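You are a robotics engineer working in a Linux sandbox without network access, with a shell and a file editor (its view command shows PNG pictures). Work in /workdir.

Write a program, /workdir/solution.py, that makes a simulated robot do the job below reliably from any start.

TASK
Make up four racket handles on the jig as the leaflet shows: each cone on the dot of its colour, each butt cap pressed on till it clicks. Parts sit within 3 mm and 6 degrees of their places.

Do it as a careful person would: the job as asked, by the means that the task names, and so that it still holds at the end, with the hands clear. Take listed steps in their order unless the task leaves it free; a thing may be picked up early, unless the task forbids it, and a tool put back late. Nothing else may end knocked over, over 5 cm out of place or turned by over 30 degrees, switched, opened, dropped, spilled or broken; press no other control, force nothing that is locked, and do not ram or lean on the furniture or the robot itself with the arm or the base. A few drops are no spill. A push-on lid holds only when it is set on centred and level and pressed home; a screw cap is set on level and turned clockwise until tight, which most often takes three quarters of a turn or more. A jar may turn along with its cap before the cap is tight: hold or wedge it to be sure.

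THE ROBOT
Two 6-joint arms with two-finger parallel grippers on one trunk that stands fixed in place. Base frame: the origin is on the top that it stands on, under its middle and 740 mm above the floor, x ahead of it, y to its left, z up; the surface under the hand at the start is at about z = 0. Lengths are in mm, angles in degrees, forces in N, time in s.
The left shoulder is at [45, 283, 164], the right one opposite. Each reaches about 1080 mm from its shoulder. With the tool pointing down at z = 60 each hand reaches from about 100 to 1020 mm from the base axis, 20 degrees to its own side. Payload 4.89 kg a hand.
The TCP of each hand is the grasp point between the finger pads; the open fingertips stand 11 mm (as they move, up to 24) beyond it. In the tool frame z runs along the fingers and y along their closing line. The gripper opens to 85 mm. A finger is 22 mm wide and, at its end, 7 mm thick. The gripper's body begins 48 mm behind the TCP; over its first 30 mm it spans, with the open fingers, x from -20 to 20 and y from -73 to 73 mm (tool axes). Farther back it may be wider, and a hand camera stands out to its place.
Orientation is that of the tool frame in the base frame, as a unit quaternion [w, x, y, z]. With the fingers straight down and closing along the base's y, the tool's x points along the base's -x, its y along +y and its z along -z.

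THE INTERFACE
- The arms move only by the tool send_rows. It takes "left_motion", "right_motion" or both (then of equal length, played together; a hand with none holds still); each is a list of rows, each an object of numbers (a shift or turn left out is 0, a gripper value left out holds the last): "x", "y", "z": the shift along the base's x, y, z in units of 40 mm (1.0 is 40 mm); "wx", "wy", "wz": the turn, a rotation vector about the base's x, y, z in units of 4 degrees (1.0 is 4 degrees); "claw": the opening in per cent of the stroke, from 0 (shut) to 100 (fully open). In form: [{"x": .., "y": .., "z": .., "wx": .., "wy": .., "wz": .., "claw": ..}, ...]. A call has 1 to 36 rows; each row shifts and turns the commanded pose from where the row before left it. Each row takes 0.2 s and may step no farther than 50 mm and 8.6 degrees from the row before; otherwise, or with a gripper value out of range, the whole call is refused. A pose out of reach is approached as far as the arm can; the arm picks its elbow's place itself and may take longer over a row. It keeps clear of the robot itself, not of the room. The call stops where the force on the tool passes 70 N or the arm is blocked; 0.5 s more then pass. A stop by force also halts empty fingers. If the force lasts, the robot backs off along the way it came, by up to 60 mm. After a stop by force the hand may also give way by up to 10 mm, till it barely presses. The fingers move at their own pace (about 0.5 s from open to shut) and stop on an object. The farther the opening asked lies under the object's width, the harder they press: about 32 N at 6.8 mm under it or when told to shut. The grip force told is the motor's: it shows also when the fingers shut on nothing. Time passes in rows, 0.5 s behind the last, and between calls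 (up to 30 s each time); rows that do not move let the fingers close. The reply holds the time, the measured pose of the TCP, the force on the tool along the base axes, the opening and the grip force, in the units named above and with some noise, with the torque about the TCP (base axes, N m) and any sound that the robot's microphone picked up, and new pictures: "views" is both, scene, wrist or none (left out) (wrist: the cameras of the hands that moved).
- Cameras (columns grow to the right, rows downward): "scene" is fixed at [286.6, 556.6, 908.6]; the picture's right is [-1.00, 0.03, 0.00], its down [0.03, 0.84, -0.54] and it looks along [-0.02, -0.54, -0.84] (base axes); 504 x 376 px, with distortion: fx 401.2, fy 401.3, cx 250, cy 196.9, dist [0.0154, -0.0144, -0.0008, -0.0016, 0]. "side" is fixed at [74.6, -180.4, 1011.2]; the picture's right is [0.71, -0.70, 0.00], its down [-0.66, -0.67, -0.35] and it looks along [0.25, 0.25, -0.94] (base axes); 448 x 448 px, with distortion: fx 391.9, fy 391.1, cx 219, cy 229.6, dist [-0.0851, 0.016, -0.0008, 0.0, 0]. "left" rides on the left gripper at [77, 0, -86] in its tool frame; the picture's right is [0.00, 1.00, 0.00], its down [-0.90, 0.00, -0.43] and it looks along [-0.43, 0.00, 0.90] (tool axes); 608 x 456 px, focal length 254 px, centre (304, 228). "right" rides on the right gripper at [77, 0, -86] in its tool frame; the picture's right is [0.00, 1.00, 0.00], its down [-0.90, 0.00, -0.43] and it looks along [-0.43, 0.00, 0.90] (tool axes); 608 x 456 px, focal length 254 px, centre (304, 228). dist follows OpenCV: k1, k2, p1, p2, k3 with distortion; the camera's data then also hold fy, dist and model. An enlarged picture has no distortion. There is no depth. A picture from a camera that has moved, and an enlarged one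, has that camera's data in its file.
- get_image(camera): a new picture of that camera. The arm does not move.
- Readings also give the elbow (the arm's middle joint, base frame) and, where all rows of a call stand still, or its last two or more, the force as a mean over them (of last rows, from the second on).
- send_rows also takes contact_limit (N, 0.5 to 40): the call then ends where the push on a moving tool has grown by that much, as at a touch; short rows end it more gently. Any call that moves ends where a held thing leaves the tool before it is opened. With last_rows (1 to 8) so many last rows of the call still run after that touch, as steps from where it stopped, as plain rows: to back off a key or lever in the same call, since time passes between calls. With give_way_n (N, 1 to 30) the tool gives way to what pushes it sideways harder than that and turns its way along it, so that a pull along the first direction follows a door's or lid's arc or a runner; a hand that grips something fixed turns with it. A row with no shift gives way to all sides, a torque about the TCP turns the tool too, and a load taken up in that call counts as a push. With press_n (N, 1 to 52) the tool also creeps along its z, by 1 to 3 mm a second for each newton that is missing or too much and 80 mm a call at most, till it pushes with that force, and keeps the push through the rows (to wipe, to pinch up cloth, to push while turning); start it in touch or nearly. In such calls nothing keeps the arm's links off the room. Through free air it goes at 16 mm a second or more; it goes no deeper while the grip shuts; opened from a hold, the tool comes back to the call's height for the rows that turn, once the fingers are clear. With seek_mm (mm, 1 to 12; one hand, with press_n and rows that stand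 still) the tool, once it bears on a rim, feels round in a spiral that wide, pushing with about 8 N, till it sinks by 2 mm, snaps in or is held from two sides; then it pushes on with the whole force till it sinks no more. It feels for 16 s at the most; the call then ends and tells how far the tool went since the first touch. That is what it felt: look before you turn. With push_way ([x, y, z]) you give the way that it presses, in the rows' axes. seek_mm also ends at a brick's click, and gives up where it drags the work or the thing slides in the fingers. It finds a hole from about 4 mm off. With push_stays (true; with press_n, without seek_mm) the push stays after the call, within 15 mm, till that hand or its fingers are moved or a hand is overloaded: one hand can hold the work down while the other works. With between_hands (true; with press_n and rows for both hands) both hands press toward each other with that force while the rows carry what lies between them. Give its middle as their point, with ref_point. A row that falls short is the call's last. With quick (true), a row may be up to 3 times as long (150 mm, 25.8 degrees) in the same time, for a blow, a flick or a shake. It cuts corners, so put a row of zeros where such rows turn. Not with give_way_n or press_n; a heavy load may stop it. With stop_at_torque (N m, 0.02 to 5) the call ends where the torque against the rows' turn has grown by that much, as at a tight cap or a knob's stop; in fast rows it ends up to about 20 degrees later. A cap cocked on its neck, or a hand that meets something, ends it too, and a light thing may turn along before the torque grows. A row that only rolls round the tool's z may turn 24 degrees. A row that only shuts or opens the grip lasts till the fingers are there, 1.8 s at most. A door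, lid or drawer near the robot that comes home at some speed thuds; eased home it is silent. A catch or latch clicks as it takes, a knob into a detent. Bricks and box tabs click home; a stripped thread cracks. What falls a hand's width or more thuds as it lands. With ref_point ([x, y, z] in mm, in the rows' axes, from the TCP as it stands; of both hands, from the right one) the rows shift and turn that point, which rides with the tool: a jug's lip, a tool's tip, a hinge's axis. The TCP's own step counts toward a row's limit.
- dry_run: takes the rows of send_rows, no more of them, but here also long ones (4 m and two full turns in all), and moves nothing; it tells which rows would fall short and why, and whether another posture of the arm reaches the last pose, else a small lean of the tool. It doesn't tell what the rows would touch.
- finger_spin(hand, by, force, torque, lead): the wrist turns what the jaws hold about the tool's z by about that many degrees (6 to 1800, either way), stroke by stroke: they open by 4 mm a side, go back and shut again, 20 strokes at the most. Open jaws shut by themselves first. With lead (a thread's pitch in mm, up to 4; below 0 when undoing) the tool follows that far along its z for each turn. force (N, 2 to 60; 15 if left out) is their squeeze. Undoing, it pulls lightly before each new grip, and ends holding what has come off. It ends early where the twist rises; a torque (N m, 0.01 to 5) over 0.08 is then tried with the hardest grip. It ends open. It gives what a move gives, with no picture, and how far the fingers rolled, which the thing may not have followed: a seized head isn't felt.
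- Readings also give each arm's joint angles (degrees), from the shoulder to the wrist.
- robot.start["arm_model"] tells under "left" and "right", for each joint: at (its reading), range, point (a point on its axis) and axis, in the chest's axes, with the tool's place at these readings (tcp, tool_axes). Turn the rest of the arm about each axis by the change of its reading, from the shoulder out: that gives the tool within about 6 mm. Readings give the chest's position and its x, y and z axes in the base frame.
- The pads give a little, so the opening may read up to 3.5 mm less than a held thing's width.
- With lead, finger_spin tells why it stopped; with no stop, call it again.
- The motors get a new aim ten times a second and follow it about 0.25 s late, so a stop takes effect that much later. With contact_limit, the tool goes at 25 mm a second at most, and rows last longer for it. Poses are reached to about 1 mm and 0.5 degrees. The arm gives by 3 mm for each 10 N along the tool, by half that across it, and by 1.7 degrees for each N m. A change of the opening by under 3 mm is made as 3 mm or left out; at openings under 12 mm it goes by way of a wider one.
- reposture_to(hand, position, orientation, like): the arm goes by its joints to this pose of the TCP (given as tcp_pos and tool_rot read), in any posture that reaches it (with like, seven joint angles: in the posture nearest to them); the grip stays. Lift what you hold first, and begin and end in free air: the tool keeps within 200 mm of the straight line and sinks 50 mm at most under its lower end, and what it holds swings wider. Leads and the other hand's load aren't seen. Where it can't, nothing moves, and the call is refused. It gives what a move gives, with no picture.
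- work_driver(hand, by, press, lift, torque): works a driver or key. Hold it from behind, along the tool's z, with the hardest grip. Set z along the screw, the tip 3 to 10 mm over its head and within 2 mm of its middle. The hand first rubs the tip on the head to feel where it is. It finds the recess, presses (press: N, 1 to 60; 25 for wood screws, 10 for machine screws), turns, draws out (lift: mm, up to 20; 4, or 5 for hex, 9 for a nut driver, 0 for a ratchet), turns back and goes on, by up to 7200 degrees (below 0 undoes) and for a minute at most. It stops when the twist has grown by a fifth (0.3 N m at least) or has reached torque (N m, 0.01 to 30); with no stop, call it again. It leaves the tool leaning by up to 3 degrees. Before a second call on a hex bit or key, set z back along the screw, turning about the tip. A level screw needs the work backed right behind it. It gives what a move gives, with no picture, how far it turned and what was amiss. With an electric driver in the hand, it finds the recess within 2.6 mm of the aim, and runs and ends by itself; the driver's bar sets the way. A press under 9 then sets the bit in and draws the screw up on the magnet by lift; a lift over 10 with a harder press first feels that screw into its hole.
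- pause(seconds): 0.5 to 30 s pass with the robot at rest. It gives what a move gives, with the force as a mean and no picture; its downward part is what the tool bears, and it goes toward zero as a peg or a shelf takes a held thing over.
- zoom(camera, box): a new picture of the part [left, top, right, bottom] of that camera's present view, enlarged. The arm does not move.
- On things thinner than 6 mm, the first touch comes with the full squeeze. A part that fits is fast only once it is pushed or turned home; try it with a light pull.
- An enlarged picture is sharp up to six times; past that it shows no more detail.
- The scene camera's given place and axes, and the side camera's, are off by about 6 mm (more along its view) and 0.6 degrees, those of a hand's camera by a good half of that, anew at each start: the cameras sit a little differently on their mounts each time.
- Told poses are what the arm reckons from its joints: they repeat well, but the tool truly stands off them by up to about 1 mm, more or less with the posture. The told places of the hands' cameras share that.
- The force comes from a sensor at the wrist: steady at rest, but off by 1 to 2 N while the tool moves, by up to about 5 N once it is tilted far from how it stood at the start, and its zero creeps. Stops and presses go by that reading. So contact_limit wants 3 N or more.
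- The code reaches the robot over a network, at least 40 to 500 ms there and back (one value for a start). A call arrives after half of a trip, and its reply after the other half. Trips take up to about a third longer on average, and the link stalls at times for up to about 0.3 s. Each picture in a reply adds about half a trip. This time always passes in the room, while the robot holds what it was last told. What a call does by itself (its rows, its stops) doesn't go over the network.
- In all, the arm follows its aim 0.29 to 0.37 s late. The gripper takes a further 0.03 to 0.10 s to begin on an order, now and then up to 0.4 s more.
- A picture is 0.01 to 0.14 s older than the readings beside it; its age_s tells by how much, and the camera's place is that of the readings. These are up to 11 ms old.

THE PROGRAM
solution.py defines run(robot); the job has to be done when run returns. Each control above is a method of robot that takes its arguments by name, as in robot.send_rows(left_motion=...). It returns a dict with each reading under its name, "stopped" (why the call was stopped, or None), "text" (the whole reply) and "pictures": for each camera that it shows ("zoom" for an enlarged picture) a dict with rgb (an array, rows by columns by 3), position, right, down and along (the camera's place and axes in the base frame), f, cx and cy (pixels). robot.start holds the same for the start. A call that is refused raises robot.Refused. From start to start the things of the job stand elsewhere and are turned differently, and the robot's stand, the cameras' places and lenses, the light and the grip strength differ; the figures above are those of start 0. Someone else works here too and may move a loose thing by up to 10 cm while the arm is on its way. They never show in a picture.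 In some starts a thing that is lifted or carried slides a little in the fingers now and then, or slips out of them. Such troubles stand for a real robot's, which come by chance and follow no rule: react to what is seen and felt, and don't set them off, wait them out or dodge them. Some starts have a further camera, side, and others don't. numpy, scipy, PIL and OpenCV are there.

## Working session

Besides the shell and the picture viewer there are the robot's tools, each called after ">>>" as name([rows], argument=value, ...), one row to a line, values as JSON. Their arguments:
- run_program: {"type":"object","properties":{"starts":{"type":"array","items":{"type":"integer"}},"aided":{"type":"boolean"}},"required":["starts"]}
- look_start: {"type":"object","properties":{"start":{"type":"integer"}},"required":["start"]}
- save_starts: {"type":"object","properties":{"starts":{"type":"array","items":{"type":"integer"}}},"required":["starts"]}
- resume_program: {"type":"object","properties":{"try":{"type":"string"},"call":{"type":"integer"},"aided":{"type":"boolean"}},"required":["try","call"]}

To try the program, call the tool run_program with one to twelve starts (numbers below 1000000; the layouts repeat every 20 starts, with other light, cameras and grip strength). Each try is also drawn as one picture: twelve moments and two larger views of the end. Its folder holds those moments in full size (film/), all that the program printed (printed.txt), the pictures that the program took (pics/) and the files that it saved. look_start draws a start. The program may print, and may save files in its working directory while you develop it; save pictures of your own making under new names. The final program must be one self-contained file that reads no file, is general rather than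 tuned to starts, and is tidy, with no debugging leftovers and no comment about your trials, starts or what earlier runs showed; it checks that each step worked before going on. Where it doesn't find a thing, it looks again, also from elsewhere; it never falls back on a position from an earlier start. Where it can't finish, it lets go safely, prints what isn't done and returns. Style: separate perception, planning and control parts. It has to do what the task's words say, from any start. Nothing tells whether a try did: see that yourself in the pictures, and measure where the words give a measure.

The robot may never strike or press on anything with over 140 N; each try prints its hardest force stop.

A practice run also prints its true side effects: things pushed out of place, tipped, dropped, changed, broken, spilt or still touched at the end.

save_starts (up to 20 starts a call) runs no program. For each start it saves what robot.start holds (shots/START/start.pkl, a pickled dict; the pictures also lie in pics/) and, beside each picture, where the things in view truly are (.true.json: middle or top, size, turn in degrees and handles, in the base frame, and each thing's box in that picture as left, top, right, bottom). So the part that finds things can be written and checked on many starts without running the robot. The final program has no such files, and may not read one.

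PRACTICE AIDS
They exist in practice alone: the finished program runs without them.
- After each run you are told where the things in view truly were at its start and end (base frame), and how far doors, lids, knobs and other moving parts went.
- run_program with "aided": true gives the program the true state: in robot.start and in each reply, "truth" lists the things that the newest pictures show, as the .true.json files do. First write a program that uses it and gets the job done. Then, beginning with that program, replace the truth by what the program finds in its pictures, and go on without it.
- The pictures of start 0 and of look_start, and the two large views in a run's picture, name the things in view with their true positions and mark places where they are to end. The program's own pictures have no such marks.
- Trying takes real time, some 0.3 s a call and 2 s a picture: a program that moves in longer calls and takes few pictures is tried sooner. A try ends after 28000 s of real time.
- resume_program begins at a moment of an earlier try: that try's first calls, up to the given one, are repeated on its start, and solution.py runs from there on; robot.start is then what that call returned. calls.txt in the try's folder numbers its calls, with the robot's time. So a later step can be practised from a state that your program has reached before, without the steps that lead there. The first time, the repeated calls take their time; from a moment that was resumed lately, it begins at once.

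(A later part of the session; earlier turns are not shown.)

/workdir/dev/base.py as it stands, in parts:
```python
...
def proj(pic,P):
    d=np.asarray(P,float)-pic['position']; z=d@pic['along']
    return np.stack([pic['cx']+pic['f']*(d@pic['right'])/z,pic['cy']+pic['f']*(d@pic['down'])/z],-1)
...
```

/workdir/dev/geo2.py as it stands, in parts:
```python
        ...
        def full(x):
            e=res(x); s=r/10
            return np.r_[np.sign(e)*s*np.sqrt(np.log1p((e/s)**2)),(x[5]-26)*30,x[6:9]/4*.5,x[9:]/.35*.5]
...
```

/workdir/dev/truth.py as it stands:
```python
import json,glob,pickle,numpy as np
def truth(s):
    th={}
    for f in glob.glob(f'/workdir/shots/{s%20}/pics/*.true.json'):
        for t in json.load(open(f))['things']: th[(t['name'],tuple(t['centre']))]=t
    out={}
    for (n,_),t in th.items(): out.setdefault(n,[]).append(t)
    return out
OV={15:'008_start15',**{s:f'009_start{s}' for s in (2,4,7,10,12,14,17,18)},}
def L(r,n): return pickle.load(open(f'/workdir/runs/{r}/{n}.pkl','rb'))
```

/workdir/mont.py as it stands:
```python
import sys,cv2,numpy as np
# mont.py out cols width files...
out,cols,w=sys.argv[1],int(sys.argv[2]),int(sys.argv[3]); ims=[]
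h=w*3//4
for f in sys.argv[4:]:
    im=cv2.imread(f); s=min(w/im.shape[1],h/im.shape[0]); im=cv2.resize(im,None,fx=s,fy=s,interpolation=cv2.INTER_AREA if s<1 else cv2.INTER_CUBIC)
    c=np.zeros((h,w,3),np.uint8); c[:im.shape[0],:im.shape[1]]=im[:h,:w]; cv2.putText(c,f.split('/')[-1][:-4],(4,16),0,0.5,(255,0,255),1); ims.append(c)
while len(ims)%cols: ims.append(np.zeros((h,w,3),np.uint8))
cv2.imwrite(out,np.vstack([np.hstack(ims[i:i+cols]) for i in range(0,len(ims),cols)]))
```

View /workdir/v/a.png

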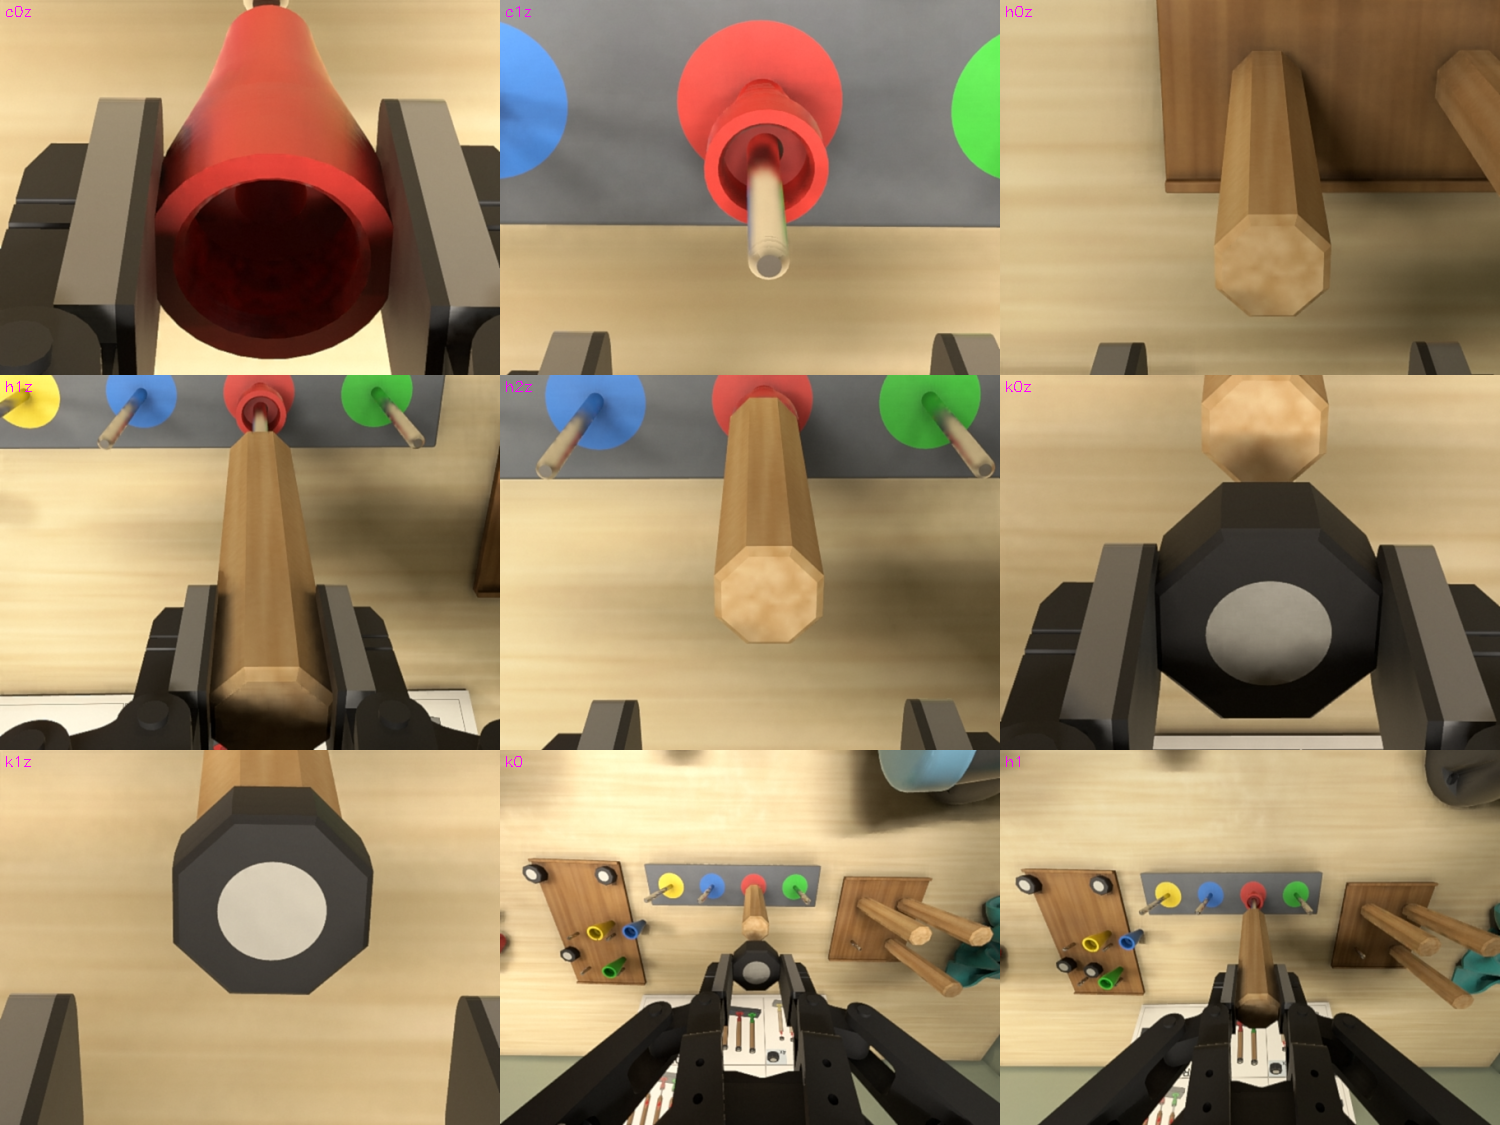

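```bash
cd /workdir && python - <<'E'
import sys; sys.path.insert(0,'dev')
from truth import *
import cv2
for s in range(20):
    if s==6: continue
    t=truth(s); print(s,[(n,l[0]['centre'],l[0].get('top_z')) for n,l in t.items() if not any(k in n for k in ('cone','cap','handle'))])
st=pickle.load(open('shots/15/start.pkl','rb'))
print(st['arm_model']); 
print([ (lambda st:(st['pictures']['left']['f'],st['pictures']['right']['f']))(pickle.load(open(f'shots/{s}/start.pkl','rb'))) for s in range(20) if s!=6])
ims=[]
for s in (2,7,10,12):
    p=L(OV[s],'o_left1')['pic']; im=cv2.GaussianBlur(p['rgb'].astype(np.float32),(0,0),1)+4
    im/=np.median(im.reshape(-1,3),0)
    l=np.log(im); a=l[...,0]-l[...,1]; b=l[...,1]-l[...,2]
    row=[p['rgb'][...,::-1],cv2.applyColorMap(np.clip(128+a*400,0,255).astype(np.uint8),cv2.COLORMAP_TURBO),cv2.applyColorMap(np.clip(128+b*300,0,255).astype(np.uint8),cv2.COLORMAP_TURBO)]
    ims.append(np.hstack([r[100:400,100:] for r in row]))
cv2.imwrite('v/a.png',np.vstack(ims))
E
```

```text
0 [('red t-shirt', [367.0, -494.0, 32.0], 111.0)]
1 [('red t-shirt', [267.0, -494.0, 32.0], 111.0)]
2 []
3 []
4 []
5 []
7 [('red t-shirt', [267.0, -544.0, 32.0], 111.0)]
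8 []
9 []
10 []
11 [('red t-shirt', [317.0, -494.0, 32.0], 111.0)]
12 [('red t-shirt', [317.0, -544.0, 32.0], 111.0)]
13 []
14 [('red t-shirt', [267.0, -494.0, 32.0], 111.0)]
15 [('red t-shirt', [417.0, -644.0, 32.0], 111.0)]
16 []
17 []
18 [('red t-shirt', [267.0, -594.0, 32.0], 111.0)]
19 [('red t-shirt', [267.0, -594.0, 32.0], 111.0)]
{'left': {'at': [31.9, 11.48, 0.01, 87.67, 99.2, 89.95, 31.93], 'range': [[-170.0, 170.0], [-95.0, 112.0], [0.0, 0.0], [2.0, 164.0], [-66.0, 273.0], [-170.0, 170.0], [-175.0, 175.0]], 'point': [[60.0, 420.0, 0.0], [-12.9, 302.8, 0.0], [-12.9, 302.8, 0.0], [128.1, 369.3, 416.5], [456.7, 164.8, 354.2], [389.6, 57.0, 354.2], [474.5, 4.0, 254.3]], 'axis': [[0.0, 0.0, -1.0], [0.5285, 0.849, 0.0], [0.0, 0.0, 0.0], [0.5285, 0.849, 0.0], [-0.5285, -0.849, 0.0], [0.849, -0.5285, 0.0008], [-0.0002, 0.0012, 1.0]], 'slides': [False, False, False, False, False, False, False], 'tcp': [474.5, 3.9, 112.2], 'tool_axes': [[-1.0, -0.0005, -0.0002], [-0.0005, 1.0, -0.0012], [0.0002, -0.0012, -1.0]]}, 'right': {'at': [-38.62, -4.49, 0.0, 107.5, 103.02, 89.97, -38.64], 'range': [[-170.0, 170.0], [-95.0, 112.0], [0.0, 0.0], [2.0, 164.0], [-66.0, 273.0], [-170.0, 170.0], [-175.0, 175.0]], 'point': [[60.0, -420.0, 0.0], [146.1, -312.2, 0.0], [146.1, -312.2, 0.0], [38.4, -393.8, 423.7], [336.8, -632.1, 335.5], [416.0, -532.9, 335.5], [494.2, -595.3, 235.5]], 'axis': [[0.0, 0.0, 1.0], [0.6241, 0.7813, 0.0], [0.0, 0.0, 0.0], [0.6241, 0.7813, 0.0], [-0.6241, -0.7813, 0.0], [-0.7813, 0.6241, -0.0002], [0.0005, 0.0002, -1.0]], 'slides': [False, False, False, False, False, False, False], 'tcp': [494.3, -595.3, 93.5], 'tool_axes': [[-1.0, -0.0003, -0.0005], [-0.0003, 1.0, 0.0002], [0.0005, 0.0002, -1.0]]}}
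[(254.3, 254.3), (254.3, 254.3), (254.3, 254.3), (254.3, 254.3), (254.3, 254.3), (254.3, 254.3), (254.3, 254.3), (254.3, 254.3), (254.3, 254.3), (254.3, 254.3), (254.3, 254.3), (254.3, 254.3), (254.3, 254.3), (254.3, 254.3), (254.3, 254.3), (254.3, 254.3), (254.3, 254.3), (254.3, 254.3), (254.3, 254.3)]
```

View /workdir/v/a.png

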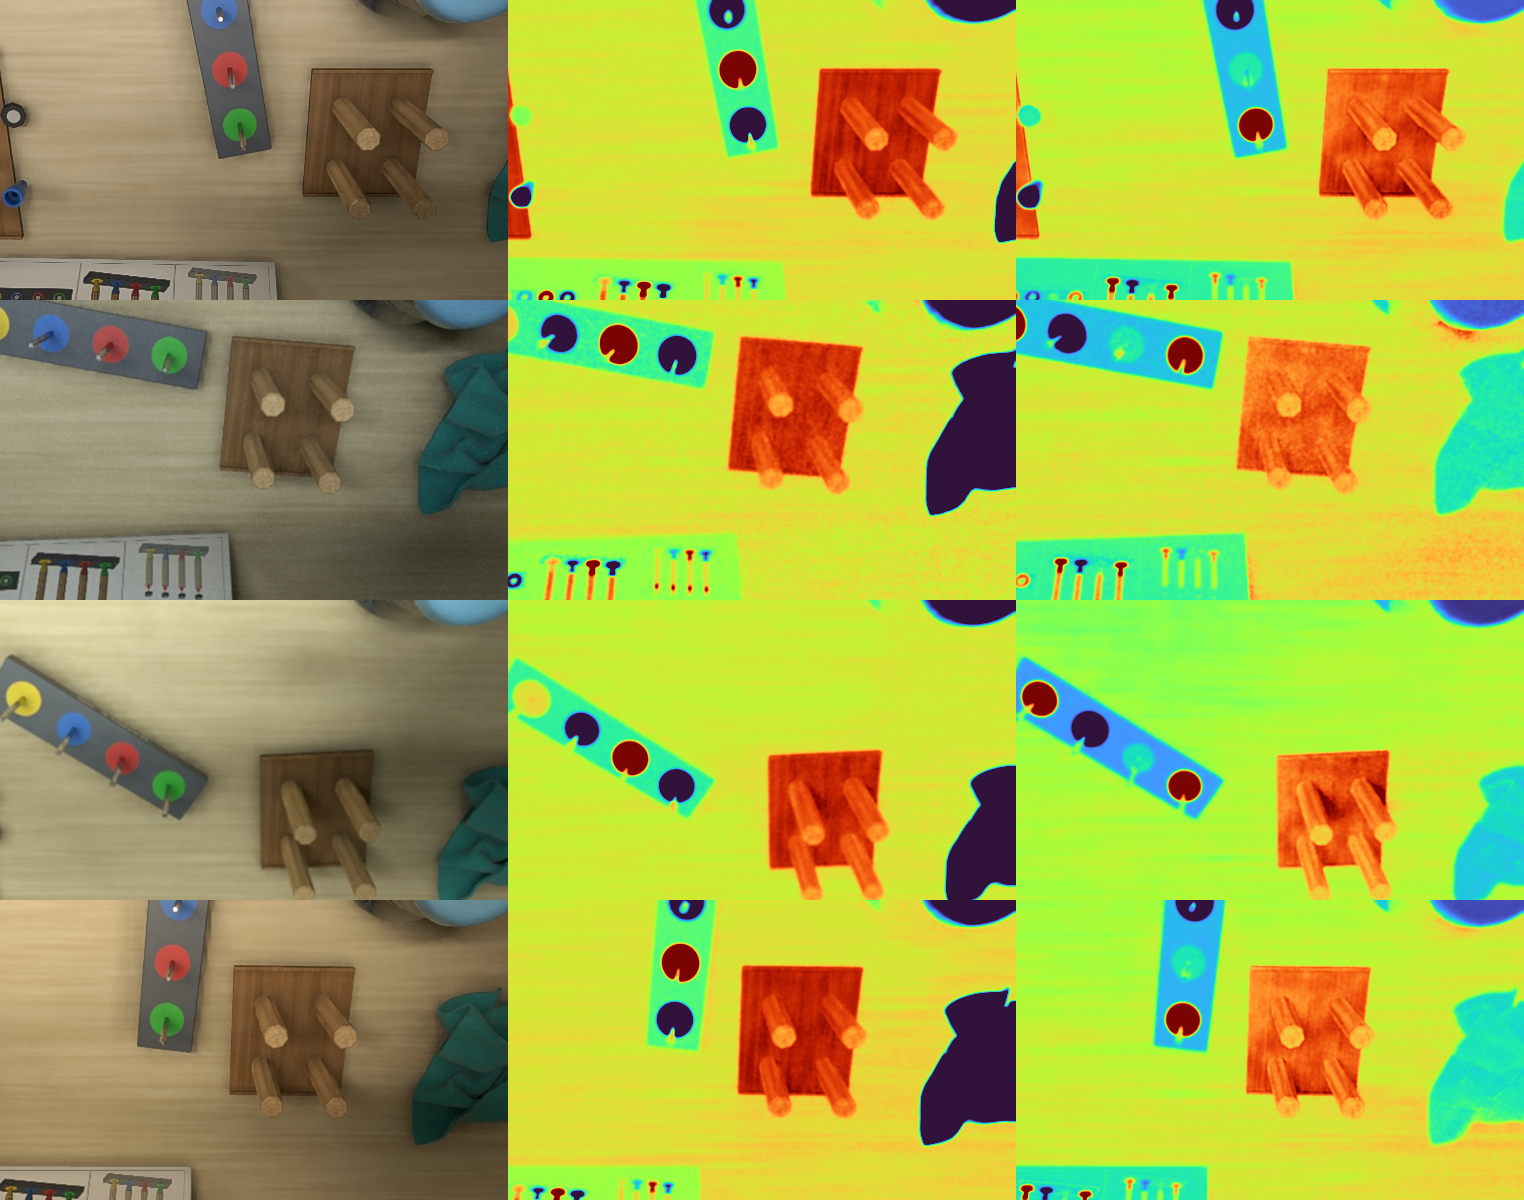

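```bash
cd /workdir && cat > dev/stat1.py <<'E'
from base import *
from truth import *
def chroma(p,ref):
    im=cv2.GaussianBlur(p['rgb'].astype(np.float32),(0,0),.8)/ref
    l=np.log(im+.03); return np.dstack([l[...,0]-l[...,1],l[...,1]-l[...,2],im.mean(2)])
for s,r in OV.items():
  t=truth(s)
  for h in ('left','right'):
    f=L(r,'o_'+h)['pic']; X,Y=np.meshgrid(np.arange(100,420,8),np.arange(-450,450,8)); u=proj(f,np.stack([X,Y,0*X],-1)).reshape(-1,2).astype(int)
    px=f['rgb'][u[:,1].clip(0,455),u[:,0].clip(0,607)].astype(float)+3; ab=-np.diff(np.log(px),axis=1); m=np.median(ab,0)
    for _ in range(5): k=np.abs(ab-m).max(1)<.06; m=ab[k].mean(0)
    ref=np.median(px[k]-3,0)
    z=L(r,f'o_{h}1')['pic']; c=chroma(z,ref); cf=chroma(f,ref)
    def at(P,c=c,z=z):
        u=proj(z,np.array(P)); u=u[(u>0).all(1)&(u[:,0]<607)&(u[:,1]<455)].astype(int); return np.median(c[u[:,1],u[:,0]],0) if len(u) else np.full(3,np.nan)
    H=np.array([x['centre'] for x in t['wooden handle']]); J=t['handle jig'][0]; a=np.radians(J['yaw'])
    jp=[[J['centre'][0]+k*np.cos(a),J['centre'][1]+k*np.sin(a),26] for k in (-70,0,70)]
    br=c[(c[...,0]>.2)&(c[...,0]<.5)&(c[...,1]>.1)]
    G=np.stack([X,Y,0*X],-1).reshape(-1,3)
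    print(s,h[0],ref,round(k.mean(),2),'zoom/full',round(float(np.median([at([g])[2]/at([g],cf,f)[2] for g in G[::37] if np.isfinite(at([g])[2])])),2),'board',np.median(br,0),'jig',at(jp),('top',at(H+[0,0,75]),'side',at(H+[0,0,10])) if h=='left' else '')
E
python dev/stat1.py; python mont.py v/a.png 2 700 runs/006_start0/room0.png runs/006_start0/room1.png runs/006_start0/room2.png runs/005_start0/scene.png
```

```text
15 l [180. 162. 127.] 0.76 zoom/full 0.9 board [0.22 0.25 0.38] jig [-0.11 -0.25  0.46] ('top', array([0.1 , 0.12, 0.81]), 'side', array([0.17, 0.24, 0.51]))
15 r [193. 169. 129.] 0.76 zoom/full 0.85 board [0.22 0.26 0.39] jig [-0.1  -0.22  0.45] 
2 l [194. 174. 138.] 0.64 zoom/full 0.85 board [0.21 0.24 0.41] jig [-0.11 -0.23  0.6 ] ('top', array([0.11, 0.13, 0.54]), 'side', array([0.18, 0.25, 0.43]))
2 r [174. 157. 122.] 0.65 zoom/full 0.99 board [0.21 0.21 0.55] jig [nan nan nan] 
4 l [189. 172. 136.] 0.61 zoom/full 0.85 board [0.21 0.23 0.46] jig [-0.11 -0.25  0.6 ] ('top', array([0.1 , 0.12, 0.72]), 'side', array([0.14, 0.18, 0.53]))
4 r [174. 151. 114.] 0.61 zoom/full 0.82 board [0.21 0.23 0.48] jig [-0.12 -0.25  0.53] 
7 l [157. 152. 124.] 0.66 zoom/full 0.93 board [0.21 0.21 0.49] jig [-0.12 -0.26  0.66] ('top', array([0.09, 0.1 , 0.91]), 'side', array([0.14, 0.17, 0.64]))
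7 r [145. 132. 102.] 0.64 zoom/full 1.02 board [0.21 0.19 0.61] jig [-0.11 -0.27  0.68] 
10 l [184. 175. 134.] 0.75 zoom/full 0.92 board [0.21 0.26 0.4 ] jig [-0.12 -0.25  0.56] ('top', array([0.12, 0.15, 0.66]), 'side', array([0.14, 0.18, 0.52]))
10 r [168. 148. 115.] 0.74 zoom/full 0.91 board [0.22 0.24 0.47] jig [-0.11 -0.26  0.53] 
12 l [181. 157. 113.] 0.68 zoom/full 0.96 board [0.22 0.24 0.47] jig [-0.09 -0.24  0.71] ('top', array([0.11, 0.14, 0.74]), 'side', array([0.17, 0.2 , 0.55]))
12 r [181.  156.5 111. ] 0.66 zoom/full 0.94 board [0.22 0.22 0.54] jig [-0.1  -0.26  0.58] 
14 l [192. 170. 132.] 0.62 zoom/full 0.87 board [0.21 0.23 0.43] jig [-0.11 -0.24  0.56] ('top', array([0.09, 0.12, 0.77]), 'side', array([0.16, 0.21, 0.54]))
14 r [195. 169. 128.] 0.6 zoom/full 0.93 board [0.21 0.21 0.57] jig [-0.1  -0.22  0.61] 
17 l [218. 187. 144.] 0.55 zoom/full 0.83 board [0.22 0.25 0.39] jig [-0.12 -0.24  0.5 ] ('top', array([0.1 , 0.14, 0.5 ]), 'side', array([0.16, 0.23, 0.43]))
17 r [163. 142. 107.] 0.62 zoom/full 1.04 board [0.23 0.21 0.64] jig [-0.1  -0.29  0.6 ] 
18 l [180. 170. 138.] 0.63 zoom/full 0.81 board [0.21 0.22 0.39] jig [-0.13 -0.24  0.54] ('top', array([0.08, 0.1 , 0.79]), 'side', array([0.14, 0.18, 0.57]))
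18 r [169. 151. 117.] 0.62 zoom/full 0.86 board [0.21 0.22 0.5 ] jig [-0.13 -0.27  0.58] 
```

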